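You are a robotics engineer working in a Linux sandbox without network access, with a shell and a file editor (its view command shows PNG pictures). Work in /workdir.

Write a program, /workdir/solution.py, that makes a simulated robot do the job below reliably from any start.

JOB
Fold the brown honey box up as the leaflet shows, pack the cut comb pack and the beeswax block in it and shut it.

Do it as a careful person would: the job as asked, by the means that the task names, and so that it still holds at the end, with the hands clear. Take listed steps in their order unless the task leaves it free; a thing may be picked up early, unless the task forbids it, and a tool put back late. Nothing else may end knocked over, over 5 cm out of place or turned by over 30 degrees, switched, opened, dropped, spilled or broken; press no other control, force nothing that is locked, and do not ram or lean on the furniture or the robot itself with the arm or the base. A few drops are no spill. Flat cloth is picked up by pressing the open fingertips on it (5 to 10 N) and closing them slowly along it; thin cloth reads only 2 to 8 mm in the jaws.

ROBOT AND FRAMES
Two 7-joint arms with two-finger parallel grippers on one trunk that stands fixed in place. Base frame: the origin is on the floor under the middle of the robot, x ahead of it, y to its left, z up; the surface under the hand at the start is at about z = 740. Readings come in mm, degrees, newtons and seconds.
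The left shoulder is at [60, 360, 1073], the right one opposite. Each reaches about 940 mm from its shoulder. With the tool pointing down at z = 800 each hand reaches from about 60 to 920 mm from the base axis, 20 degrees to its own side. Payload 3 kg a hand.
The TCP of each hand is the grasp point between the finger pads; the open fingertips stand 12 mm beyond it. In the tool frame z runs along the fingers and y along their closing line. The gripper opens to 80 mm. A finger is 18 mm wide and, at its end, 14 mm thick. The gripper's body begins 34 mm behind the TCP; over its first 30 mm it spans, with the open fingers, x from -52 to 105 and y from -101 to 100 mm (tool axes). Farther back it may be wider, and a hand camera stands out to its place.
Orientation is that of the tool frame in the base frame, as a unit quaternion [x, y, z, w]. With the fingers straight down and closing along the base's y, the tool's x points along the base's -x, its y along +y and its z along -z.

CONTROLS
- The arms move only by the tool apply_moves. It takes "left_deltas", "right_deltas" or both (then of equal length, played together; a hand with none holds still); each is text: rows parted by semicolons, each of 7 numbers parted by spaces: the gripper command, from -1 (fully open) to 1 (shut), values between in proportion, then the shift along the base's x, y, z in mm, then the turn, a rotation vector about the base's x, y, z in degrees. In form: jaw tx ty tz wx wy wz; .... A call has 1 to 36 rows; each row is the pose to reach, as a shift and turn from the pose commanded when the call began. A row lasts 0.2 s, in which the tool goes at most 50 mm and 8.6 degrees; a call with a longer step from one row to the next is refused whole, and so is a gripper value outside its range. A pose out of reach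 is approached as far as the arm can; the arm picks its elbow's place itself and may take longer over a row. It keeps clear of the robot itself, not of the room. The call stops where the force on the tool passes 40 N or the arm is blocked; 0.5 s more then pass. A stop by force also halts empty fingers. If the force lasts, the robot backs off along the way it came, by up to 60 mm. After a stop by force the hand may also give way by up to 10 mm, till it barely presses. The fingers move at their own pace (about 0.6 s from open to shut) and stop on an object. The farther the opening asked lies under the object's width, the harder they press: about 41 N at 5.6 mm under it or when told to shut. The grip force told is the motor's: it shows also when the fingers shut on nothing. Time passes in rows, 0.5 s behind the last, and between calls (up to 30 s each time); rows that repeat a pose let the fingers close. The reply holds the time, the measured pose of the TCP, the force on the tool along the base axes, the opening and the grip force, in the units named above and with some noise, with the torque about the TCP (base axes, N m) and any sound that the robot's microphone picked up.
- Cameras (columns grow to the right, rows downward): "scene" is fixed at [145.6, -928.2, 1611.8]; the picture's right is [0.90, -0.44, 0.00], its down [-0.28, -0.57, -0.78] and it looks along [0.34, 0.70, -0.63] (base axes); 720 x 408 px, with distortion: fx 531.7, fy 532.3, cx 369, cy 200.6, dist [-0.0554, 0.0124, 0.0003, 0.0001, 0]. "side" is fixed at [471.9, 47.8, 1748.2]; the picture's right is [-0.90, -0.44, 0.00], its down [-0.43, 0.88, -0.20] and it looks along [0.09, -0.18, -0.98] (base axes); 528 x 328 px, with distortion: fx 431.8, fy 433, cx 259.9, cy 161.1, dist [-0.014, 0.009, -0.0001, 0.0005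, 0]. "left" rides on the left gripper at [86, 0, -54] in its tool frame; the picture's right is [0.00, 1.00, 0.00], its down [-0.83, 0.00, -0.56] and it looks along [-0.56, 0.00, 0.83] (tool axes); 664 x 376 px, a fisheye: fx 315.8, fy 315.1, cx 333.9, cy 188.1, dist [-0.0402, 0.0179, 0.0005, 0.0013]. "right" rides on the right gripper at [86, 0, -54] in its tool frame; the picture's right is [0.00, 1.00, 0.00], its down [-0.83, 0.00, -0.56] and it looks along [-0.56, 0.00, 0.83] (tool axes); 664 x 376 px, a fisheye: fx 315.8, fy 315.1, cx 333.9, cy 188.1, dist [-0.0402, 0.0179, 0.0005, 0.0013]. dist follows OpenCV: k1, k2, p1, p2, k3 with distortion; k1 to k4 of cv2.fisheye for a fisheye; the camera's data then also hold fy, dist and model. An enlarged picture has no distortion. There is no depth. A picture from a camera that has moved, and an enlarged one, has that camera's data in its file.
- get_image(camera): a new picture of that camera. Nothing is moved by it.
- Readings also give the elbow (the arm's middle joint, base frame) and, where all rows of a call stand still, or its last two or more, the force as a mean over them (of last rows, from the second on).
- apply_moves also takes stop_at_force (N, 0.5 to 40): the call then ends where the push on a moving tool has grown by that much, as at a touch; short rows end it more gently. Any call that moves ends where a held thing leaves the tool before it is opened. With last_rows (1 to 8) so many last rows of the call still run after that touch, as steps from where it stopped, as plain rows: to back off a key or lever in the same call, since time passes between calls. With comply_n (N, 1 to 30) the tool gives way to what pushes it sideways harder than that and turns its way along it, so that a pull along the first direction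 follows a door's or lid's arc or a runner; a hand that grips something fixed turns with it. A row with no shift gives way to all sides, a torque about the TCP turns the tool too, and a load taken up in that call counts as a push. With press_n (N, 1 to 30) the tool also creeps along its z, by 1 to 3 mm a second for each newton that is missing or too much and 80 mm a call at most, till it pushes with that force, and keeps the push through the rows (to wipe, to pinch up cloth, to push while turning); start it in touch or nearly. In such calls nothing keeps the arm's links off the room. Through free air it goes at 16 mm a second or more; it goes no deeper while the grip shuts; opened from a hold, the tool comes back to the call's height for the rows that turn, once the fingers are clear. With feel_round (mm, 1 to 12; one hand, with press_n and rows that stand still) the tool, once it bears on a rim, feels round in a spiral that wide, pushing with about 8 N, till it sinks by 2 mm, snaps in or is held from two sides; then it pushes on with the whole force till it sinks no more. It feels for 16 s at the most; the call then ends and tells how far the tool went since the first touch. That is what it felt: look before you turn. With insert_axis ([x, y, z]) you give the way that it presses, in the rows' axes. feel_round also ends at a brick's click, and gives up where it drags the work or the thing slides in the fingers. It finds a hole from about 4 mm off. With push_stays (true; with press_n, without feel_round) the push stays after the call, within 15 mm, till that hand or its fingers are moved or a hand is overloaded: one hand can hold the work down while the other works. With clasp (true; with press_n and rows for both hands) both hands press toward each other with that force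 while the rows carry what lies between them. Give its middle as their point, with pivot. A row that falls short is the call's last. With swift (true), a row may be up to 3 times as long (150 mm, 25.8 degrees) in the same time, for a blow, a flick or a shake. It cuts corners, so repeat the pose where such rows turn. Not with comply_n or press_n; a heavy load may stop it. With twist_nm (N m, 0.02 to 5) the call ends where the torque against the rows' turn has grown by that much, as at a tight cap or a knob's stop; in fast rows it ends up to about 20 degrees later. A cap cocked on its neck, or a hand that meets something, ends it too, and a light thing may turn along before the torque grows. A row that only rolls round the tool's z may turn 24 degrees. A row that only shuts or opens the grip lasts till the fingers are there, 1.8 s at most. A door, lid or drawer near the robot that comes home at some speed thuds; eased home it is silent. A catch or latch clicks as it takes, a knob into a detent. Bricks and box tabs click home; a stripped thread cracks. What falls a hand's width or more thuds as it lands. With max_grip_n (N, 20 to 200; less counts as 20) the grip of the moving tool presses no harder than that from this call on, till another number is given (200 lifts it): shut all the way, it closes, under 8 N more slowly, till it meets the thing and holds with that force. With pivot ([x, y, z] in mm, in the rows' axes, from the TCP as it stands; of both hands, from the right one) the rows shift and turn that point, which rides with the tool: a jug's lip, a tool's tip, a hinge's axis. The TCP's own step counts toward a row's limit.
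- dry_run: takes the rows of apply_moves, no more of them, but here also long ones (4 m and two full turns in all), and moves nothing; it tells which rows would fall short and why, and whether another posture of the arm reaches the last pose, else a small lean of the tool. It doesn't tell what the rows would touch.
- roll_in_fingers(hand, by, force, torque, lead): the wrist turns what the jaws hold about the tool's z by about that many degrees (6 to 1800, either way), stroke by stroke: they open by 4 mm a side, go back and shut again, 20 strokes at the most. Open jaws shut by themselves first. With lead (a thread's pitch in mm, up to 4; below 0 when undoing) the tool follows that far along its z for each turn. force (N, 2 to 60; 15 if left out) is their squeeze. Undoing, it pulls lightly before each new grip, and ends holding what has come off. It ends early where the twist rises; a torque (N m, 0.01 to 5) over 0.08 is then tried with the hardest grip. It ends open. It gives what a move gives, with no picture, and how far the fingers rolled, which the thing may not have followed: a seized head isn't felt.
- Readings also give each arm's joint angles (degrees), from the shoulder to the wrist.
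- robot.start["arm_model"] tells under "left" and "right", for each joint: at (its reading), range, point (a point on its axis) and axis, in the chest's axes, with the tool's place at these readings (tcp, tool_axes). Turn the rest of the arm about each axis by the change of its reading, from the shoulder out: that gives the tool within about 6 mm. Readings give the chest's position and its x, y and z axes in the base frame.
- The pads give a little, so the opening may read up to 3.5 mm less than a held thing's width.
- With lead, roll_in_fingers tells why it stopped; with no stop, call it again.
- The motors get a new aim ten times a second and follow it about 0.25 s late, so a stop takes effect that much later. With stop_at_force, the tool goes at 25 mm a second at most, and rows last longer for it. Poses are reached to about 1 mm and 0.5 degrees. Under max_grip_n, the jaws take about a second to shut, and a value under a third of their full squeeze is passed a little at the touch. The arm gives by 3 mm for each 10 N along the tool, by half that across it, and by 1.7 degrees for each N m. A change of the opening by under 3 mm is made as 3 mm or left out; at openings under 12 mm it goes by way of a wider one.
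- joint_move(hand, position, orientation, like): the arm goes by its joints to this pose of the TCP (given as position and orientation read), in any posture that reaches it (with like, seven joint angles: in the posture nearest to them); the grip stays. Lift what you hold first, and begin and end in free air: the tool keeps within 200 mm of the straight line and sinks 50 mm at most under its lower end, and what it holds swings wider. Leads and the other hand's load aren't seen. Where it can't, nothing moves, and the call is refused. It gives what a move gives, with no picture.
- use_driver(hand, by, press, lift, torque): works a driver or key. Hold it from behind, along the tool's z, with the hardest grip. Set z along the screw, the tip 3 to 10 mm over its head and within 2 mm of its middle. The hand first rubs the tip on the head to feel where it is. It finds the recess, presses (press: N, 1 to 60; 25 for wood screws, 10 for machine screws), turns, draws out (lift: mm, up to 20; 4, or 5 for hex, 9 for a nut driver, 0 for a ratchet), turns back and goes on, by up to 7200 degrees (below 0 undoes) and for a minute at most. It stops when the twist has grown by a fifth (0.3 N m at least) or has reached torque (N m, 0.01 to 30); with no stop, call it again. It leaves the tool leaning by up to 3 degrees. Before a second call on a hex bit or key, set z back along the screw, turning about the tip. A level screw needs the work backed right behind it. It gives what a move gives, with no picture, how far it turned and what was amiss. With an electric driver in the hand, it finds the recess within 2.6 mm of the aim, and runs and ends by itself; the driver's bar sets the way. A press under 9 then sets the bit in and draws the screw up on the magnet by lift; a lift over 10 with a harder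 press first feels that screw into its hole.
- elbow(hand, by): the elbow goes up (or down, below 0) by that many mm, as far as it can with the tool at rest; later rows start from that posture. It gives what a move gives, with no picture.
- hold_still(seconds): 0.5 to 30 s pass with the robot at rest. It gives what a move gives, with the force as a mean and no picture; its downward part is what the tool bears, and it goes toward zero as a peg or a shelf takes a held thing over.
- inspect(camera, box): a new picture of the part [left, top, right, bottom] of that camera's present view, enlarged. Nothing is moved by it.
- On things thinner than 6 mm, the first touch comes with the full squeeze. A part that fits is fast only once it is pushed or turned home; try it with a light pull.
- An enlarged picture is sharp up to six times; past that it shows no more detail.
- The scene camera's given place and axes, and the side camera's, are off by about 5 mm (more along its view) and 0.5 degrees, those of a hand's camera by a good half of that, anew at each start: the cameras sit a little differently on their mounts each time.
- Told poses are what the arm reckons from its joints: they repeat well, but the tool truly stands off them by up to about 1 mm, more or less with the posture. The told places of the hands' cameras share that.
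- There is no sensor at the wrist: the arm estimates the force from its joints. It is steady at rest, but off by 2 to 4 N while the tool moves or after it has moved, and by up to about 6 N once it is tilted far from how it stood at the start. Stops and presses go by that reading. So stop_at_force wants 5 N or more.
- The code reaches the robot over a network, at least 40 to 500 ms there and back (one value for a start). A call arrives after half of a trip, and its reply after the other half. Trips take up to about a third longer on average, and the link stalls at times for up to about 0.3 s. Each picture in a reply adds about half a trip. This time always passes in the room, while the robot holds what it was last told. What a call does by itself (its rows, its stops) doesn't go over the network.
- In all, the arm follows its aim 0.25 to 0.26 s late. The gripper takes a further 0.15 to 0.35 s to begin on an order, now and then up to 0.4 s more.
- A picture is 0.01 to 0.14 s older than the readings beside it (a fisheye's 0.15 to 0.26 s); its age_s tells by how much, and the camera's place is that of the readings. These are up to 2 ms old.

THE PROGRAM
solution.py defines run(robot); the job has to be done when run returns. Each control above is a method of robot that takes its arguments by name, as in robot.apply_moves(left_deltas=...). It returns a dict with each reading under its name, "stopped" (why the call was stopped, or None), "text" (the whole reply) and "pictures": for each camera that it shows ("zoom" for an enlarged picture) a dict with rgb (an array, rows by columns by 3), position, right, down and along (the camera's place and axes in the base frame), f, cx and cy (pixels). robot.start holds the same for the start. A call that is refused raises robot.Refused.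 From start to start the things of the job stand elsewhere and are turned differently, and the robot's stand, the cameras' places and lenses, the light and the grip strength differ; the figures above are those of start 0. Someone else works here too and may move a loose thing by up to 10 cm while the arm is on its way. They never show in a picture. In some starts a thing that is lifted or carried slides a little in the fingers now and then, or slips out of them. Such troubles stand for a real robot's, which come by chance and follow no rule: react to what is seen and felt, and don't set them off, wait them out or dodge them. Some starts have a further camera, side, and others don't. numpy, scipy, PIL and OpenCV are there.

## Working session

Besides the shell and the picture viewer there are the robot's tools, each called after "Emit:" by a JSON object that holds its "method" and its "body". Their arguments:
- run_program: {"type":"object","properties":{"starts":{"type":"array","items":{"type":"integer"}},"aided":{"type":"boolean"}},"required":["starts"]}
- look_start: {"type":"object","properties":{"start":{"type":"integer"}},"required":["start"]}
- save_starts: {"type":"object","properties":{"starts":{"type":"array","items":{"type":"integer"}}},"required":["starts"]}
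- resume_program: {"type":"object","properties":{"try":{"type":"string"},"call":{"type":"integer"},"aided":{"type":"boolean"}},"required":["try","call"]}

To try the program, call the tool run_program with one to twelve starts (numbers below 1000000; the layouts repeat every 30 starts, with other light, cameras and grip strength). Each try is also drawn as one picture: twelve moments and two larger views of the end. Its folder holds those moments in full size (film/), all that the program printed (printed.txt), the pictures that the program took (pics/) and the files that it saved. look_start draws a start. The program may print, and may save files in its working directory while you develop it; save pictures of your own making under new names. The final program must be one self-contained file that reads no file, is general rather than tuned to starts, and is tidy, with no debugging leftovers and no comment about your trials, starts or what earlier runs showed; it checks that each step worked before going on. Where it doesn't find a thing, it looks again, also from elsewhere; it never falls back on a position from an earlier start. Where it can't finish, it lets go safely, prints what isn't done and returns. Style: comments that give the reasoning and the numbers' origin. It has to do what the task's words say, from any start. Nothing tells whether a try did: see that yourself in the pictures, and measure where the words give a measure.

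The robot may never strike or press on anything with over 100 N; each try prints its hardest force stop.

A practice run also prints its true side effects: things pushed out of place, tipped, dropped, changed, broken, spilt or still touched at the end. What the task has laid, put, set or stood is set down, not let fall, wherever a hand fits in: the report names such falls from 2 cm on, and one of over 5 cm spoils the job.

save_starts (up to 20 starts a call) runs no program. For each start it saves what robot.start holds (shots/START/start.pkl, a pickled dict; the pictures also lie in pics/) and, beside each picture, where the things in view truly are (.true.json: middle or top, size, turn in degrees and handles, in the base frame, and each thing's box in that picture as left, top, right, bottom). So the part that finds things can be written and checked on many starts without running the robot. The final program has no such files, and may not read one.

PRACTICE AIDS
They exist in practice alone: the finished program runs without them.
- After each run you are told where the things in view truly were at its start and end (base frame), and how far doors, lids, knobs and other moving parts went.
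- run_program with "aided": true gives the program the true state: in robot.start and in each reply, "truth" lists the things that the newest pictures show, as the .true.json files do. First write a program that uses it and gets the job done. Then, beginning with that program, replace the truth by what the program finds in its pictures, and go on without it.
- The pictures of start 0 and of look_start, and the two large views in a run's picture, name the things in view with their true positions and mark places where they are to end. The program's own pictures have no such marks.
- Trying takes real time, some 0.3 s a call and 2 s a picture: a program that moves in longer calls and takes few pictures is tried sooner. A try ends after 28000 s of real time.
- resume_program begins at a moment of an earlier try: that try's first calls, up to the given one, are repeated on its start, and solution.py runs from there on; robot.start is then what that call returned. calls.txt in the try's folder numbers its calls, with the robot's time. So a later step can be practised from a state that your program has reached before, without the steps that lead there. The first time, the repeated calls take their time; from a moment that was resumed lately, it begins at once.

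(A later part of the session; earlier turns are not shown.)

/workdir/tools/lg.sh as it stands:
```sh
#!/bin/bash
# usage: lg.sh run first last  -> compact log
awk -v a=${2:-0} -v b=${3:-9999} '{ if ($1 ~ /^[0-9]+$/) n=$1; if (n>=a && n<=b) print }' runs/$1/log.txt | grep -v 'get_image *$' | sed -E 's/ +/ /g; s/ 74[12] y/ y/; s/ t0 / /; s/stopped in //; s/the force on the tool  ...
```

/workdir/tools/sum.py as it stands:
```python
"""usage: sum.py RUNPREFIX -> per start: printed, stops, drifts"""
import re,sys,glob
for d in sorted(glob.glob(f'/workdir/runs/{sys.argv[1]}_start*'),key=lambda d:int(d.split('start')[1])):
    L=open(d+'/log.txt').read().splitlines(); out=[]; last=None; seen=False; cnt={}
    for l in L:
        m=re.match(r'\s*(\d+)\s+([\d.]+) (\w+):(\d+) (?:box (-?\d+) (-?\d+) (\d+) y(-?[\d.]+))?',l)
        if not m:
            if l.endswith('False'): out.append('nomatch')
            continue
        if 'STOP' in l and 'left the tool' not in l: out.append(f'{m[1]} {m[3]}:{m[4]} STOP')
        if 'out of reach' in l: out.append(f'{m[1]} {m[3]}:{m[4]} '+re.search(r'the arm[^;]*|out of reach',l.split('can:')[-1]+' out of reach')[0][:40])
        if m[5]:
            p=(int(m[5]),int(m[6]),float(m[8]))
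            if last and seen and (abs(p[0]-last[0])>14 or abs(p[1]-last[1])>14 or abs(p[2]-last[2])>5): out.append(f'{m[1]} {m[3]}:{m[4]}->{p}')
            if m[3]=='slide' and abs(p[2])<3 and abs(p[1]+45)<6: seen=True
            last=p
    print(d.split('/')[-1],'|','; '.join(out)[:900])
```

```bash
cd /workdir; python3 tools/sum.py 061; tools/lg.sh 061_start56 76 99 260
```

```text
061_start31 | 319 slide:893->(472, -46, 0.0)
061_start32 | 176 stroke:850 STOP; 189 stroke:850 STOP; 224 slide:893->(532, -45, 0.0)
061_start33 | 232 slide:893->(489, -45, 0.0)
061_start43 | 84 stroke:850 STOP; 174 lift_off:662 STOP; 269 raise_front:1063 the arm would meet the other arm; 287 slide:893->(460, -47, 0.4)
061_start51 | 341 slide:893->(472, -45, 0.4)
061_start52 | 154 stroke:850 STOP; 166 slide:893->(489, -45, 0.0); 221 slide:893->(489, -46, 0.0); 459 stroke:850 STOP; 471 slide:893->(489, -47, 0.0)
061_start53 | 300 lock_front:1105 STOP; 439 slide:893->(472, -44, 0.0)
061_start55 | 190 slide:893->(489, -47, 0.0)
061_start56 | 82 bite:829 STOP; 85 draw_out:638 the arm would meet the other arm; 86 draw_out:636 the arm would meet the other arm; 87 draw_out:636 the arm would meet the other arm; 88 draw_out:636 the arm would meet the other arm; 89 draw_out:636 the arm would meet the other arm; 90 draw_out:636 the arm would meet the other arm; 91 draw_out:636 the arm would meet the other arm; 92 draw_out:636 the arm would meet the other arm; 93 draw_out:636 the arm would meet the other arm; 94 draw_out:636 the arm would meet the other arm; 95 draw_out:636 the arm would meet the other arm; 96 draw_out:636 the arm would meet the other arm; 97 draw_out:636 the arm would meet the other arm; 98 draw_out:636 the arm would meet the other arm; 99 draw_out:636 the arm would meet the other arm
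061_start57 | 
061_start58 | 356 slide:893->(537, -45, 0.0)
061_start59 | 185 slide:893->(537, -45, 0.0)
 SEE 421.0 127.3 y-58.4 err(-0.2 0.2 -0.2) ls=9/11 ag 0.98 0.99 True
 77 122.7 bite:820 box 421 127 y-58.2 R(-52.4 -0.1 10.9)(-125.2 0.2 6.5) g72.9 f0.1 F(3 -1 -0) 
 78 124.4 bite:821 box 421 127 y-58.2 R(-51.8 0.5 4.9)(-124.6 0.9 0.6) g72.9 f0.1 F(3 2 2) 
 79 126.2 bite:823 box 422 126 y-58.2 R(-45.6 -0.4 4.7)(-118.6 -0.2 0.6) g73.2 f1.3 F(-2 -1 2) 
 80 127.9 bite:825 box 424 125 y-58.2 R(-45.9 -1.0 2.4)(-119.1 -0.5 1.4) g73.2 f0.7 F(2 -5 17) ls=13 
 81 128.9 bite:827 box 424 125 y-58.2 R(-46.0 -0.8 2.3)(-119.2 -0.3 0.9) g73.2 f1.3 F(3 -7 21) 
 82 129.8 bite:829 box 427 121 y-57.7 R(-51.2 -0.2 2.7)(-123.8 1.1 0.9) g72.6 f0.1 F(1 -0 2) STOP row 1 (right hand):  at 40 N 
 83 131.4 rest:526 box 427 121 y-57.9 L(-202.6 70.9 229.8)(-160.0 138.7 229.6) g80.1 f0.1 F(0 2 -1) [ 14 -26 -10 159 -6 47 -81] [ 36 49 25 101 -33 38 49]
 84 135.1 draw_out:636 box 427 121 y-57.9 R(-49.2 -0.2 72.3)(-129.0 0.9 71.1) g79.8 f0.1 F(2 -1 -0) 
 85 136.1 draw_out:638 box 427 121 y-57.9 R(-49.8 -0.5 139.4)(-129.6 0.6 138.2) g79.8 f0.0 F(2 0 -0) [ 14 -26 -10 159 -6 47 -81] [ 31 34 32 105 -24 49 44] right hand out of reach, approached as far as the arm can: row 2 (row 2: the arm would meet the other arm
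 86 139.0 draw_out:636 box 427 121 y-57.9 R(-49.4 0.0 144.2)(-129.2 1.0 143.0) g79.8 f0.0 F(2 0 -1) [ 14 -26 -10 159 -6 47 -81] [ 1 71 81 100 -73 79 66] right hand out of reach, approached as far as the arm can: row 5 (row 5: the arm would meet the other arm; 
 87 139.7 draw_out:636 box 427 121 y-57.9 R(-49.4 0.0 144.2)(-129.2 1.0 143.0) g79.8 f0.0 F(2 0 -1) [ 14 -26 -10 159 -6 47 -81] [ 1 71 81 100 -73 79 66] right hand out of reach, approached as far as the arm can: row 1 (row 1: the arm would meet the other arm; 
 88 140.4 draw_out:636 box 427 121 y-57.9 R(-49.4 0.0 144.2)(-129.2 1.0 143.0) g79.8 f0.1 F(2 0 -1) [ 14 -26 -10 159 -6 47 -81] [ 1 71 81 100 -73 79 66] right hand out of reach, approached as far as the arm can: row 1 (row 1: the arm would meet the other arm; 
 89 141.2 draw_out:636 box 427 121 y-57.9 R(-49.4 0.0 144.2)(-129.2 1.0 143.0) g79.8 f0.1 F(2 0 -1) [ 14 -26 -10 159 -6 47 -81] [ 1 71 81 100 -73 79 66] right hand out of reach, approached as far as the arm can: row 1 (row 1: the arm would meet the other arm; 
 90 141.9 draw_out:636 box 427 121 y-57.9 R(-49.4 0.0 144.2)(-129.2 1.0 143.0) g79.8 f0.0 F(2 0 -1) [ 14 -26 -10 159 -6 47 -81] [ 1 71 81 100 -73 79 66] right hand out of reach, approached as far as the arm can: row 1 (row 1: the arm would meet the other arm; 
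 91 142.7 draw_out:636 box 427 121 y-57.9 R(-49.4 0.0 144.2)(-129.2 1.0 143.0) g79.8 f0.0 F(2 0 -1) [ 14 -26 -10 159 -6 47 -81] [ 1 71 81 100 -73 79 66] right hand out of reach, approached as far as the arm can: row 1 (row 1: the arm would meet the other arm; 
 92 143.5 draw_out:636 box 427 121 y-57.9 R(-49.4 0.0 144.2)(-129.2 1.0 143.0) g79.8 f0.1 F(2 0 -1) [ 14 -26 -10 159 -6 47 -81] [ 1 71 81 100 -73 79 66] right hand out of reach, approached as far as the arm can: row 1 (row 1: the arm would meet the other arm; 
 93 144.2 draw_out:636 box 427 121 y-57.9 R(-49.4 0.0 144.2)(-129.2 1.0 143.0) g79.8 f0.1 F(2 0 -1) [ 14 -26 -10 159 -6 47 -81] [ 1 71 81 100 -73 79 66] right hand out of reach, approached as far as the arm can: row 1 (row 1: the arm would meet the other arm; 
 94 145.0 draw_out:636 box 427 121 y-57.9 R(-49.4 0.0 144.2)(-129.2 1.0 143.0) g79.8 f0.0 F(2 0 -1) [ 14 -26 -10 159 -6 47 -81] [ 1 71 81 100 -73 79 66] right hand out of reach, approached as far as the arm can: row 1 (row 1: the arm would meet the other arm; 
 95 145.7 draw_out:636 box 427 121 y-57.9 R(-49.4 0.0 144.2)(-129.2 1.0 143.0) g79.8 f0.0 F(2 0 -1) [ 14 -26 -10 159 -6 47 -81] [ 1 71 81 100 -73 79 66] right hand out of reach, approached as far as the arm can: row 1 (row 1: the arm would meet the other arm; 
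 96 146.5 draw_out:636 box 427 121 y-57.9 R(-49.4 0.0 144.2)(-129.2 1.0 143.0) g79.8 f0.0 F(2 0 -1) [ 14 -26 -10 159 -6 47 -81] [ 1 71 81 100 -73 79 66] right hand out of reach, approached as far as the arm can: row 1 (row 1: the arm would meet the other arm; 
 97 147.2 draw_out:636 box 427 121 y-57.9 R(-49.4 0.0 144.2)(-129.2 1.0 143.0) g79.8 f0.0 F(2 0 -1) [ 14 -26 -10 159 -6 47 -81] [ 1 71 81 100 -73 79 66] right hand out of reach, approached as far as the arm can: row 1 (row 1: the arm would meet the other arm; 
 98 148.0 draw_out:636 box 427 121 y-57.9 R(-49.4 0.0 144.2)(-129.2 1.0 143.0) g79.8 f0.1 F(2 0 -1) [ 14 -26 -10 159 -6 47 -81] [ 1 71 81 100 -73 79 66] right hand out of reach, approached as far as the arm can: row 1 (row 1: the arm would meet the other arm; 
 99 148.8 draw_out:636 box 427 121 y-57.9 R(-49.4 0.0 144.2)(-129.2 1.0 143.0) g79.8 f0.2 F(2 0 -1) [ 14 -26 -10 159 -6 47 -81] [ 1 71 81 100 -73 79 66] right hand out of reach, approached as far as the arm can: row 1 (row 1: the arm would meet the other arm; 
```

```bash
cd /workdir && grep -n "lift_front_edge\|raise_front" runs/061_start59/log.txt | head -3 | cut -c1-50; tools/lg.sh 061_start59 232 300 230 | grep -v "rest:\|view:"
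```

```text
313:283  622.9 raise_front:1059 box 539 -28 741 y1
314:284  627.1 raise_front:1061 box 539 -28 741 y0
315:285  630.4 raise_front:1062 box 539 -28 741 y0
232 502.5 act:1024 box 539 -45 y0.4 LF22 R(30.8 -76.2 66.2)(30.8 -76.2 66.2) g0.0 f16.9 F(1 -0 -1) rfe=83 rs=80 
233 504.9 act:1019 box 539 -45 y0.4 LF23 R(-54.3 -94.8 10.8)(-98.1 -94.6 11.0) g43.8 f0.1 F(2 0 -2) 
234 511.9 act:1020 box 539 -45 y0.4 LF22 R(-37.9 -34.3 16.3)(-37.9 -34.3 16.3) g0.0 f16.8 F(1 -2 -1) ls=82 lfe=145 
235 516.6 act:1021 box 539 -45 y0.4 LF22 hold_still 
236 519.5 act:1024 box 539 -45 y0.4 LF22 R(-32.2 -76.0 66.0)(-32.2 -76.0 66.0) g0.0 f17.1 F(-0 1 -2) lfe=84 
237 520.5 lift_off:662 box 539 -45 y0.4 L(-40.2 133.3 64.6)(39.2 132.9 64.4) g79.4 f0.0 F(1 0 1) ls=80 
 SEE 539.2 -43.3 y0.3 err(0.2 1.7 -0.0) rs=81/79 rfe=79/83 rbe=80/81 ls=81/80 lfe=83/84 lbe=82/82 ag 0.98 0.99 True
 SEE 539.8 -43.1 y0.4 err(0.8 1.9 0.0) rs=80/79 rfe=80/83 rbe=81/81 ls=81/80 lfe=83/84 lbe=82/82 ag 0.97 0.98 True
249 547.3 bite:820 box 539 -45 y0.4 R(1.1 -156.3 6.5)(1.2 -87.5 11.0) g68.9 f0.2 F(-0 -0 0) 
250 549.2 bite:821 box 539 -45 y0.4 R(1.2 -155.9 0.9)(1.3 -87.1 5.3) g68.9 f0.1 F(-1 -0 3) 
251 551.0 bite:823 box 538 -42 y0.0 R(3.2 -151.5 1.0)(2.8 -82.0 5.3) g69.6 f1.2 F(-1 -3 2) 
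252 553.1 bite:825 box 539 -41 y0.4 R(1.5 -151.5 0.4)(1.3 -81.9 2.6) g69.6 f1.9 F(-7 -4 20) 
253 554.0 bite:827 box 539 -41 y0.4 R(1.5 -151.5 0.4)(1.3 -81.9 2.6) g69.6 f1.3 F(-9 -5 25) 
254 555.4 bite:829 box 539 -41 y0.4 R(1.6 -151.4 0.4)(1.5 -81.8 2.6) g69.6 f8.8 F(-9 -5 25) 
255 560.2 stroke:850 box 539 -41 y0.5 R(2.3 -127.3 34.7)(2.4 -82.0 8.1) g52.5 f0.0 F(0 -2 15) iw=14 wt=1 
256 563.9 stroke:851 box 539 -40 y0.5 RF15 hold_still lfe=83 
257 565.7 stroke:856 box 539 -40 y0.4 R(1.0 -130.0 48.1)(1.0 -83.0 19.8) g54.9 f0.0 F(0 2 -0) 
258 567.5 stroke:857 box 539 -40 y0.4 R(1.1 -152.9 110.7)(1.0 -73.1 110.3) g79.8 f0.0 F(-1 -0 -1) 
 SEE 540.0 -39.2 y0.5 err(1.0 0.8 0.2) iw=14/14 rs=81/79 rfe=80/83 rbe=81/81 ls=81/80 lfe=83/83 lbe=82/82 ag 0.94 0.94 True
261 571.7 bite:820 box 539 -40 y0.4 R(1.7 -156.2 6.2)(1.3 -88.5 10.9) g67.9 f0.1 F(1 -1 -1) 
262 573.5 bite:821 box 539 -40 y0.4 R(2.1 -156.1 1.0)(1.8 -88.7 5.5) g67.5 f0.2 F(1 -0 2) 
263 575.4 bite:823 box 539 -38 y0.7 R(1.1 -150.3 0.8)(1.4 -82.2 5.0) g68.2 f1.1 F(-0 -4 2) 
264 577.3 bite:825 box 539 -36 y0.7 R(1.7 -151.1 1.8)(1.6 -83.2 2.6) g67.9 f0.0 F(-3 -6 18) wt=2 
265 578.3 bite:827 box 539 -36 y0.7 R(1.7 -151.1 1.3)(1.6 -83.2 2.5) g67.9 f0.1 F(-5 -7 23) 
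266 579.7 bite:829 box 539 -36 y0.7 R(1.9 -150.8 1.5)(1.7 -83.3 2.5) g67.5 f5.9 F(-6 -5 22) 
267 585.3 bite:829 box 539 -36 y0.7 R(2.0 -150.5 1.5)(1.9 -83.3 2.5) g67.2 f12.7 F(-5 -5 22) iw=15 wt=1 
268 589.8 stroke:850 box 539 -36 y0.7 R(2.1 -126.8 33.1)(2.2 -81.9 8.0) g51.4 f0.0 F(-2 -4 20) iw=64 wt=12 
269 593.5 stroke:851 box 539 -36 y0.7 RF20 hold_still 
270 595.3 stroke:856 box 539 -28 y0.7 R(0.7 -136.0 43.8)(0.7 -91.1 17.9) g51.8 f0.1 F(1 1 -0) iw=34 wt=3 fw=1 
271 597.0 stroke:857 box 539 -28 y0.7 R(0.2 -160.7 109.2)(0.5 -80.9 109.6) g79.8 f0.0 F(1 -1 -1) 
 SEE 540.0 -26.5 y0.7 err(1.1 1.5 -0.0) wt=-1/3 iw=38/34 rs=80/79 rfe=81/83 rbe=80/81 ls=81/80 lfe=83/83 lbe=82/82 ag 0.93 0.93 True
 SEE 539.5 -26.4 y0.7 err(0.6 1.6 -0.1) wt=-1/3 iw=39/34 rs=81/79 rfe=80/83 rbe=79/81 ls=82/80 lfe=82/83 lbe=81/82 ag 0.93 0.93 True
283 622.9 raise_front:1059 box 539 -28 y1.0 R(-0.3 -176.6 10.0)(-0.3 -176.6 10.0) g0.0 f16.9 F(-0 -0 -0) 
284 627.1 raise_front:1061 box 539 -28 y0.7 L(-23.3 41.1 13.1)(26.4 40.9 13.1) g49.7 f0.0 F(-1 -1 2) rbe=80 lbe=81 
285 630.4 raise_front:1062 box 539 -28 y0.5 L(-22.4 40.7 5.5)(27.3 40.9 6.2) g49.7 f0.1 F(-3 4 21) rs=78 ls=82 rbe=76 lbe=78 
286 639.1 raise_front:1063 box 539 -28 y0.4 LF20 R(0.9 -30.7 47.3)(0.9 -30.7 47.3) g0.0 f17.3 F(-1 -1 0) iw=36 wt=1 fw=0 rs=79 lbe=77 bw=1 
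287 639.9 raise_front:1063 box 539 -28 y0.4 LF20 R(1.2 -28.8 44.5)(1.2 -28.8 44.5) g0.0 f17.5 F(-1 -1 0) 
288 646.6 raise_front:1066 box 539 -28 y0.4 LF20 hold_still 
289 650.6 raise_front:1067 box 539 -28 y0.4 LF20 R(1.9 -127.2 99.1)(1.9 -127.2 99.1) g0.0 f17.1 F(-1 2 -1) 
290 651.9 lift_off:662 box 539 -28 y0.4 L(-25.0 40.9 82.2)(24.7 41.1 82.2) g49.7 f0.1 F(2 1 0) rs=80 bw=0 
 SEE 539.4 -26.5 y0.5 err(0.4 1.5 0.2) wt=18/1 iw=21/36 rs=81/80 rfe=80/83 rbe=73/76 ls=84/82 lfe=82/83 lbe=75/77 ag 0.91 0.93 True
```

```bash
cd /workdir && tools/lg.sh 061_start59 300 408 200 | grep "raise_front:1063\|SEE\|lock_front:10[89]" | head -24; ls runs/061_start59/film; grep -n " 28[3-7]" runs/061_start59/calls.txt | cut -c1-700 | head
```

```text
304 693.4 raise_front:1063 box 541 -28 y0.5 LF20 R(-1.5 -30.5 47.4)(-1.5 -30.5 47.4) g0.0 f17.1 F(-2 1 -0) iw=37 rs=82 ls=83 
305 694.6 raise_front:1063 box 541 -28 y0.5 LF20 R(-0.9 -28.9 44.2)(-0.9 -28.9 44.2) g0.0 f17.7 F(-0 -0 -0) 
 SEE 540.9 -26.9 y0.5 err(0.9 1.1 0.1) wt=19/1 iw=22/37 rs=83/82 rfe=80/83 rbe=73/75 ls=84/82 lfe=82/83 lbe=74/76 ag 0.91 0.91 True
322 748.4 raise_front:1063 box 541 -29 y0.4 LF20 R(0.0 -30.3 47.1)(0.0 -30.3 47.1) g0.0 f17.1 F(-1 -2 0) 
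323 749.2 raise_front:1063 box 541 -29 y0.4 LF20 R(0.0 -27.9 44.1)(0.0 -27.9 44.1) g0.0 f17.8 F(-1 -2 1) 
 SEE 541.7 -26.6 y0.4 err(0.7 1.4 0.0) fw=-2/-0 wt=18/1 iw=22/37 rs=85/82 rfe=78/83 rbe=74/75 ls=84/82 lfe=82/83 lbe=76/76 ag 0.94 0.94 True
340 803.2 raise_front:1063 box 541 -28 y0.0 LF21 R(0.7 -31.0 47.5)(0.7 -31.0 47.5) g0.0 f17.3 F(0 0 -1) iw=38 rs=83 
341 804.1 raise_front:1063 box 541 -28 y0.0 LF21 R(1.1 -28.6 44.1)(1.1 -28.6 44.1) g0.0 f17.7 F(-1 1 -1) 
 SEE 541.6 -26.9 y0.4 err(0.6 1.1 0.0) fw=-2/-0 wt=20/1 iw=22/38 rs=84/83 rfe=79/83 rbe=73/75 ls=84/82 lfe=82/83 lbe=74/76 ag 0.92 0.92 True
358 858.6 raise_front:1063 box 542 -28 y0.4 LF20 R(-0.1 -31.8 46.8)(-0.1 -31.8 46.8) g0.0 f18.0 F(-1 -0 0) iw=39 ls=83 
359 859.5 raise_front:1063 box 542 -28 y0.4 LF20 R(0.0 -29.4 44.3)(0.0 -29.4 44.3) g0.0 f17.4 F(-0 1 -0) 
 SEE 542.1 -26.4 y0.4 err(0.1 1.6 0.1) wt=20/1 iw=23/39 rs=84/83 rfe=79/83 rbe=73/75 ls=84/83 lfe=82/83 lbe=74/76 ag 0.91 0.92 True
376 913.5 raise_front:1063 box 543 -28 y0.4 LF19 R(-0.6 -30.8 46.8)(-0.6 -30.8 46.8) g0.0 f17.4 F(1 -1 0) rbe=76 
377 914.4 raise_front:1063 box 543 -28 y0.4 LF19 R(-0.7 -28.3 44.2)(-0.7 -28.3 44.2) g0.0 f17.2 F(1 -1 0) 
 SEE 543.3 -25.0 y0.4 err(0.3 2.0 0.1) wt=18/1 iw=23/39 rs=85/83 rfe=78/83 rbe=74/75 ls=84/83 lfe=80/83 lbe=76/75 ag 0.95 0.94 True
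394 968.6 raise_front:1063 box 544 -27 y0.4 LF20 R(-0.5 -30.5 47.3)(-0.5 -30.5 47.3) g0.0 f16.4 F(-1 -1 -1) 
395 969.5 raise_front:1063 box 544 -27 y0.4 LF21 R(-0.4 -27.9 44.6)(-0.4 -27.9 44.6) g0.0 f16.8 F(-2 -1 -0) 
 SEE 544.3 -25.7 y0.3 err(0.3 1.3 -0.0) fw=-2/0 wt=20/1 iw=23/39 rs=84/83 rfe=80/83 rbe=72/74 ls=84/83 lfe=82/83 lbe=73/75 ag 0.93 0.93 True
00_0s.png
01_36s.png
02_72s.png
03_111s.png
04_160s.png
05_227s.png
06_321s.png
07_445s.png
08_623s.png
09_732s.png
10_859s.png
11_1005s.png
142:142 284.8 s apply_moves
```

View /workdir/runs/061_start59/film.png

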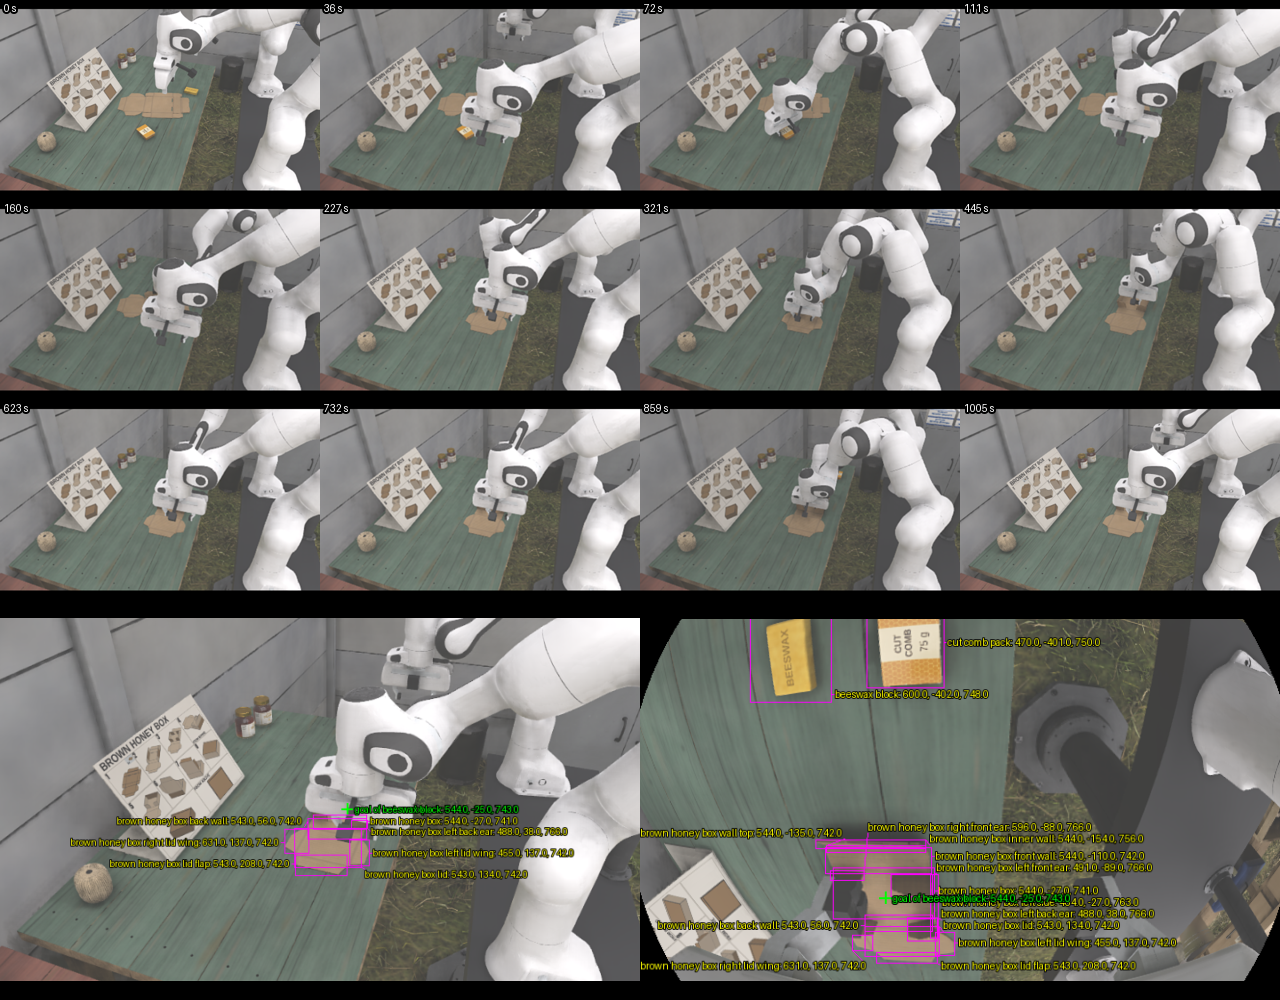

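```bash
cd /workdir && tools/lg.sh 061_start52 440 500 175 | grep -v "rest:\|view:\|draw_out\|slide:" | sed -E 's/fw=.* (lf=[0-9\/]*) .*/\1/'; echo; tools/lg.sh 061_start52 596 617 175 | grep -v "rest:\|view:"| sed -E 's/fw=.* (bw=.* lf=[0-9\/]*) .*/\1/'
```

```text
440 910.0 stroke:856 box 493 -49 y0.0 L(1.0 202.6 17.4)(1.0 244.7 33.4) g45.1 f0.0 F(-1 1 -1) lf=17 
441 911.4 stroke:857 box 493 -49 y0.0 L(0.5 186.1 111.6)(0.7 266.2 111.8) g80.1 f0.0 F(-1 1 0) 
 SEE 494.2 -47.3 y0.2 err(1.2 1.7 0.2) lf=17/17
444 915.8 bite:820 box 493 -49 y0.0 L(0.6 186.3 10.3)(0.7 257.2 5.5) g71.1 f0.1 F(-2 1 0) 
445 917.6 bite:821 box 493 -49 y0.0 L(0.7 186.2 5.4)(0.7 256.9 1.0) g70.8 f0.0 F(-4 2 6) 
446 919.4 bite:823 box 493 -51 y0.4 L(1.4 180.0 5.0)(1.8 251.3 0.9) g71.4 f0.0 F(-4 4 4) 
447 921.2 bite:825 box 493 -52 y0.0 L(1.3 179.9 2.8)(1.3 250.9 1.6) g71.1 f0.1 F(-8 6 20) 
448 922.0 bite:827 box 493 -52 y0.0 L(1.4 179.9 2.6)(1.4 251.0 1.2) g71.1 f0.1 F(-10 7 25) 
449 923.4 bite:829 box 493 -52 y0.0 L(1.3 179.9 2.7)(1.4 250.5 1.7) g70.6 f8.3 F(-9 6 23) lf=18 
450 931.4 stroke:850 box 494 -60 y0.0 L(1.8 187.9 7.5)(1.6 212.9 20.7) g28.3 f0.1 F(-0 7 20) lf=113 
451 936.0 stroke:851 box 494 -60 y0.0 LF20 hold_still 
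452 938.8 stroke:853 box 494 -63 y0.0 L(1.7 188.4 6.0)(1.5 244.2 25.2) g59.1 f0.0 F(-3 -0 15) lf=64 
453 940.6 stroke:856 box 493 -62 y0.4 L(1.9 189.4 17.7)(2.2 245.6 38.4) g59.9 f0.0 F(-1 0 -1) 
454 942.0 stroke:857 box 493 -62 y0.4 L(2.3 193.7 109.6)(2.8 273.8 109.6) g80.1 f0.1 F(-2 0 -1) 
 SEE 494.1 -60.4 y0.1 err(1.1 1.6 -0.2) lf=63/64
457 946.7 stroke:839 box 493 -62 y0.4 L(1.6 180.2 9.7)(1.7 238.3 31.0) g61.9 f0.1 F(-3 1 -0) 
458 949.0 stroke:841 box 493 -62 y0.0 L(0.8 179.6 5.8)(0.8 237.1 25.7) g60.8 f0.0 F(-7 3 16) 
459 952.8 stroke:850 box 493 -73 y-0.4 L(2.1 190.2 4.5)(1.9 231.9 10.1) g42.0 f0.0 F(-3 2 3) lf=69 STOP row 16 (left hand):  at 40 N 
 SEE 494.7 -81.1 y0.0 err(1.6 2.9 0.4) lf=63/64
 SEE 489.9 -46.7 y0.1 err(0.9 1.3 0.1) lf=62/64
 SEE 490.3 -46.2 y-0.1 err(1.3 1.8 -0.1) lf=63/64
480 995.9 stroke:839 box 489 -48 y0.0 L(1.8 180.4 11.2)(2.0 238.6 32.3) g61.9 f0.1 F(-2 2 -0) 
481 998.1 stroke:841 box 489 -48 y0.0 L(2.0 180.5 6.2)(2.2 238.0 26.1) g60.8 f0.1 F(-4 5 14) 
482 1005.6 stroke:850 box 490 -53 y0.0 L(2.7 185.2 7.5)(2.8 202.8 15.9) g19.6 f0.1 F(-3 4 20) lf=140 
483 1010.2 stroke:851 box 490 -53 y0.0 LF20 hold_still 
484 1013.4 stroke:853 box 491 -55 y0.0 L(1.9 186.1 6.3)(1.9 231.8 22.3) g48.4 f0.1 F(0 -0 14) lf=81 
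485 1015.2 stroke:856 box 490 -54 y0.4 L(2.2 186.1 17.6)(2.7 232.5 34.5) g49.3 f0.0 F(-2 1 -1) 
486 1016.6 stroke:857 box 490 -54 y0.4 L(2.0 190.7 110.6)(3.0 270.8 110.2) g80.1 f0.1 F(-2 0 -1) 
 SEE 490.9 -52.9 y0.0 err(0.9 1.1 -0.3) lf=80/81
490 1024.3 start_back_wall:1249 box 490 -54 y0.4 L(59.4 166.7 92.2)(89.1 166.4 92.2) g29.7 f0.1 F(-4 1 1) 
491 1026.7 hold_front:1192 box 490 -54 y0.4 R(20.4 -51.5 56.3)(-19.4 -51.2 56.4) g39.8 f0.0 F(0 -2 1) 
492 1028.9 hold_front:1193 box 490 -54 y0.4 R(20.6 -51.0 52.1)(-19.2 -50.7 52.1) g39.8 f0.0 F(-2 -0 14) fw=90 
493 1031.0 hold_front:1194 box 490 -54 y0.4 RF14 hold_still 
494 1033.6 start_back_wall:1251 box 490 -54 y0.4 L(59.1 167.3 19.7)(88.8 167.1 19.7) g29.7 f0.1 F(-3 2 2) RF14 
495 1034.8 start_back_wall:1252 box 490 -54 y0.0 L(71.2 167.7 19.7)(73.7 167.7 19.7) g2.5 f32.0 F(-4 2 2) RF13 
496 1039.2 start_back_wall:1253 box 491 -56 746 y0.0 t5 L(71.6 112.0 95.4)(74.1 112.1 95.4) g2.5 f31.4 F(0 9 -2) RF13 rbe=80 l=33 bw=24 lfe=91 fw=91 
497 1042.8 start_back_wall:1254 box 491 -56 743 y0.0 t2 RF13 hold_still rbe=84 l=23 bw=37 
498 1045.0 start_back_wall:1255 box 491 -55 y0.0 L(70.8 146.5 61.5)(73.3 146.5 61.5) g2.5 f32.2 F(-2 -0 0) RF13 rbe=81 l=15 bw=16 lfe=90 
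499 1046.2 start_back_wall:1256 box 491 -55 y0.0 L(60.0 147.4 61.5)(84.6 147.5 61.5) g24.6 f0.0 F(-2 2 1) RF12 l=12 bw=13 
500 1048.2 start_back_wall:1257 box 491 -55 y0.0 L(59.4 124.4 108.7)(84.0 124.4 108.7) g24.6 f0.1 F(-2 2 -2) RF12 lbe=82 

596 1252.2 tuck_flap:1354 box 492 -57 y0.0 R(20.8 -93.5 87.2)(-18.7 -93.3 87.1) g39.5 f0.1 F(-1 0 -1) 
597 1253.6 tuck_flap:1356 box 493 -58 y0.0 L(0.0 12.2 76.1)(0.0 12.2 76.1) g0.0 f24.7 F(-2 3 4) l=60 
598 1260.0 tuck_flap:1358 box 493 -58 y0.0 R(20.0 -50.9 67.4)(-19.5 -50.7 67.3) g39.5 f0.1 F(0 -0 2) lf=110 bw=90 
599 1263.8 tuck_flap:1360 box 493 -58 y0.0 L(-0.0 5.8 64.6)(-0.0 5.8 64.6) g0.0 f25.4 F(-5 4 4) R(19.7 -55.2 49.8)(-19.8 -55.0 49.7) g39.5 f0.0 F(0 -2 -1) l=75 lf=113 bw=91 
600 1266.6 tuck_flap:1362 box 493 -58 y0.0 R(19.3 -85.3 53.5)(-20.2 -85.1 53.4) g39.5 f0.1 F(1 1 -0) lf=98 
601 1268.2 tuck_flap:1363 box 493 -58 y0.0 R(19.0 -114.7 105.6)(-20.5 -114.5 105.5) g39.5 f0.0 F(0 0 -1) bw=90 
602 1269.4 press_lid:1368 box 493 -59 y0.0 L(0.1 5.2 60.5)(0.1 5.2 60.5) g0.0 f24.8 F(-3 2 4) l=80 lf=97 bw=91 
603 1270.4 press_lid:1368 box 492 -59 y0.0 L(0.8 4.1 56.5)(0.8 4.1 56.5) g0.0 f24.5 F(-3 3 4) l=84 lf=95 
604 1271.4 press_lid:1368 box 492 -59 y0.0 L(0.9 3.2 53.4)(0.9 3.2 53.4) g0.0 f25.2 F(-3 2 4) l=88 lf=92 bw=90 
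605 1272.4 press_lid:1368 box 492 -60 y0.0 L(0.7 3.7 51.0)(0.7 3.7 51.0) g0.0 f24.7 F(-3 2 6) l=90 lf=90 bw=91 
606 1273.4 press_lid:1368 box 492 -60 y0.0 L(0.6 3.4 48.2)(0.6 3.4 48.2) g0.0 f25.1 F(-2 3 6) l=93 lf=88 
607 1284.0 press_lid:1371 box 492 -60 y0.0 hold_still ls=90 rs=90 
608 1285.7 press_lid:1372 box 492 -60 y0.0 L(0.5 3.2 56.9)(0.5 3.2 56.9) g0.0 f25.0 F(-3 1 1) rbe=89 lbe=89 l=90 lf=89 bw=87 
609 1287.3 press_lid:1373 box 492 -60 y0.0 L(1.5 43.3 116.6)(1.5 43.3 116.6) g0.0 f24.9 F(-4 2 1) 
612 1292.8 recheck:1383 box 492 -60 y0.0 L(-72.0 510.2 229.4)(-72.0 510.2 229.4) g0.0 f24.8 F(-4 1 -1) 
 SEE 493.7 -57.2 y-0.2 err(1.7 2.8 -0.2) bw=90/87 l=88/90 lf=87/89
```

```bash
cd /workdir && for a in "32 171 176" "32 184 189" "43 80 84" "52 150 154" "43 171 174" "53 296 300" "43 267 269"; do set -- $a; echo "== $1"; tools/lg.sh 061_start$1 $2 $3 215 | cut -d' ' -f1,3-; done; grep -h "SEE" runs/061_start*/log.txt | grep " l=9\| l=8" | sed -E 's/.*(bw=.* lf=[0-9\/]*) .* ag/\1/'
```

```text
== 32
171 bite:821 box 530 -46 y-0.4 R(124.3 1.6 1.2)(65.6 1.3 5.3) g58.9 f0.1 F(-1 -1 5) 
172 bite:823 box 527 -45 y-0.5 R(119.5 0.8 1.1)(60.4 0.4 5.0) g59.2 f0.9 F(1 -0 6) rs=0 
173 bite:825 box 527 -45 y-0.5 R(119.5 0.9 0.5)(60.3 0.6 2.5) g59.2 f0.9 F(-6 -3 23) 
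174 bite:827 box 527 -45 y-0.5 R(119.5 0.9 0.5)(60.3 0.6 2.5) g59.2 f1.5 F(-6 -3 23) 
175 bite:829 box 527 -45 y-0.5 R(119.3 1.0 0.5)(60.3 0.7 2.5) g59.0 f8.8 F(-3 -1 22) rs=1 
176 stroke:850 box 528 -45 y-0.4 R(111.0 1.4 18.3)(60.4 1.3 6.0) g52.0 f0.1 F(-1 1 5) rs=0 STOP row 11 (right hand):  at 40 N (the readin
== 32
184 bite:821 box 521 -44 y-1.1 R(124.2 0.7 1.4)(65.5 0.6 5.5) g58.9 f0.2 F(-2 -1 4) 
185 bite:823 box 518 -44 y-1.4 R(119.4 1.3 1.2)(60.3 0.9 5.2) g59.2 f0.4 F(3 -2 4) 
186 bite:825 box 517 -44 y-1.4 R(120.3 1.6 0.7)(60.7 1.1 2.7) g59.6 f1.9 F(-5 -5 21) 
187 bite:827 box 517 -44 y-1.4 R(120.2 1.6 0.7)(60.8 1.1 2.7) g59.4 f0.8 F(-5 -5 23) 
188 bite:829 box 518 -44 y-1.4 R(119.2 1.8 0.7)(60.5 1.4 2.7) g58.7 f8.3 F(-4 -5 23) 
189 stroke:850 box 518 -44 y-1.4 R(112.0 1.9 16.9)(61.1 1.2 5.5) g52.2 f0.0 F(-3 -3 6) rs=1 STOP row 10 (right hand):  at 40 N (the readin
== 43
 152.9 bite:825 box 474 23 y-169.7 R(45.4 -0.1 3.0)(117.9 0.2 1.4) g72.5 f0.1 F(6 3 20) 
 153.9 bite:827 box 474 23 y-169.7 R(45.4 -0.2 2.9)(117.9 0.1 1.3) g72.5 f0.0 F(7 4 23) rs=11 
 155.4 bite:829 box 475 23 y-169.7 R(46.1 -0.4 2.9)(118.6 -0.3 1.5) g72.5 f6.1 F(7 3 23) rs=12 
 161.2 bite:829 box 475 23 y-169.7 R(45.5 -0.7 2.7)(117.7 -0.6 1.1) g72.2 f13.1 F(5 2 22) rs=11 
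 167.0 stroke:850 box 479 25 y-170.0 R(47.4 0.5 9.9)(95.0 1.2 37.1) g54.8 f0.1 F(-1 -3 6) rs=35 STOP row 22 (right hand):  at 40 N (the readin
== 52
150 bite:823 box 508 -46 y0.0 R(-44.4 0.6 4.8)(-116.8 0.4 0.8) g72.5 f1.9 F(-5 -2 4) 
151 bite:825 box 511 -45 y0.4 R(-45.8 0.5 2.5)(-117.5 0.8 1.3) g71.7 f0.1 F(-5 -4 17) 
152 bite:827 box 511 -45 y0.4 R(-45.8 0.5 2.4)(-117.5 0.8 0.8) g71.7 f0.1 F(-6 -6 22) 
153 bite:829 box 511 -45 y0.4 R(-45.6 0.6 2.5)(-117.0 1.1 0.9) g71.4 f9.3 F(-6 -6 23) 
154 stroke:850 box 518 -45 y0.4 R(-58.0 1.0 3.3)(-118.4 1.2 6.3) g60.5 f0.0 F(-3 1 1) ls=19 STOP row 5 (right hand):  at 40 N 
== 43
171 act:972 box 481 -45 y2.1 LF17 R(13.3 2.4 22.1)(-49.2 2.6 23.1) g62.5 f6.1 F(-12 -4 21) lfe=-10 ls=143 lbe=-10 
172 act:974 box 481 -45 y2.1 LF17 RF12 hold_still lfe=-33 ls=150 lbe=-34 
173 act:975 box 481 -45 y2.1 LF17 R(-37.9 1.8 70.7)(-97.5 2.3 70.5) g59.6 f0.0 F(-0 1 -1) lfe=-14 ls=87 lbe=-15 
174 lift_off:662 box 481 -45 y2.1 L(-39.1 151.0 3.0)(40.8 151.2 3.2) g79.9 f0.0 F(-0 -2 -2) STOP row 2 (left hand):  at 40 N 
== 53
296 lock_front:1101 box 489 -41 y1.1 LF23 R(0.3 -63.3 10.9)(0.3 -54.3 10.8) g9.0 f25.0 F(-10 -9 20) rlw=1 iw=110 wt=70 
297 lock_front:1101 box 489 -41 y1.1 t1 LF24 R(0.7 -63.7 11.9)(0.7 -54.5 11.9) g9.2 f26.1 F(-9 -8 21) iw=104 wt=76 
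298 lock_front:1101 box 490 -41 y1.4 t1 LF23 R(-1.3 -63.2 13.5)(-1.3 -53.8 13.5) g9.4 f18.9 F(-10 -9 24) ls=89 iw=100 wt=81 rs=89 heard: click, click
299 lock_front:1103 box 490 -41 y1.4 LF21 R(-0.6 -63.2 13.0)(-0.6 -54.0 12.9) g9.2 f19.1 F(-4 -7 22) iw=99 wt=82 
300 lock_front:1105 box 490 -41 y1.4 R(0.4 -65.4 13.9)(0.3 -52.2 13.8) g13.2 f0.2 F(1 0 -0) l=1 bw=-1 iw=98 wt=81 fw=89 STOP row 1 (right hand):  at 40 N 
== 43
267 raise_front:1062 box 487 -40 y3.9 L(-31.6 41.1 5.5)(17.9 40.6 5.3) g49.6 f0.1 F(-4 1 17) ls=82 lbe=73 rbe=80 rs=87 
268 raise_front:1063 box 487 -39 y3.9 LF16 R(-7.0 -33.5 53.1)(-7.0 -33.5 53.1) g0.0 f16.8 F(-3 -8 12) iw=39 lfe=124 wt=51 fw=94 rfe=132 rs=83 
269 raise_front:1063 box 487 -39 y3.9 LF16 R(-7.0 -33.5 52.9)(-7.0 -33.5 52.9) g0.0 f16.8 F(-2 -8 14) lfe=125 rfe=129 [ 28 34 14 129 42 8 -88] [ 50 24 -17 134 75 30 -127] right hand out of reach, approached as
bw=90/87 l=92/96 lf=87/84 0.97 0.96 True
bw=89/87 l=92/93 lf=87/86 0.92 0.93 True
bw=88/87 l=92/93 lf=87/86 0.93 0.91 True
bw=86/87 l=98/95 lf=87/84 0.86 0.86 True
bw=86/87 l=94/94 lf=87/86 0.90 0.94 True
bw=90/87 l=88/90 lf=87/89 0.82 0.82 0.81 0.80 True
bw=89/87 l=92/94 lf=87/86 0.90 0.91 True
bw=89/87 l=94/95 lf=87/84 0.98 0.99 True
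bw=90/87 l=89/93 lf=87/86 0.87 0.91 True
bw=86/87 l=97/95 lf=87/84 0.92 0.97 True
```

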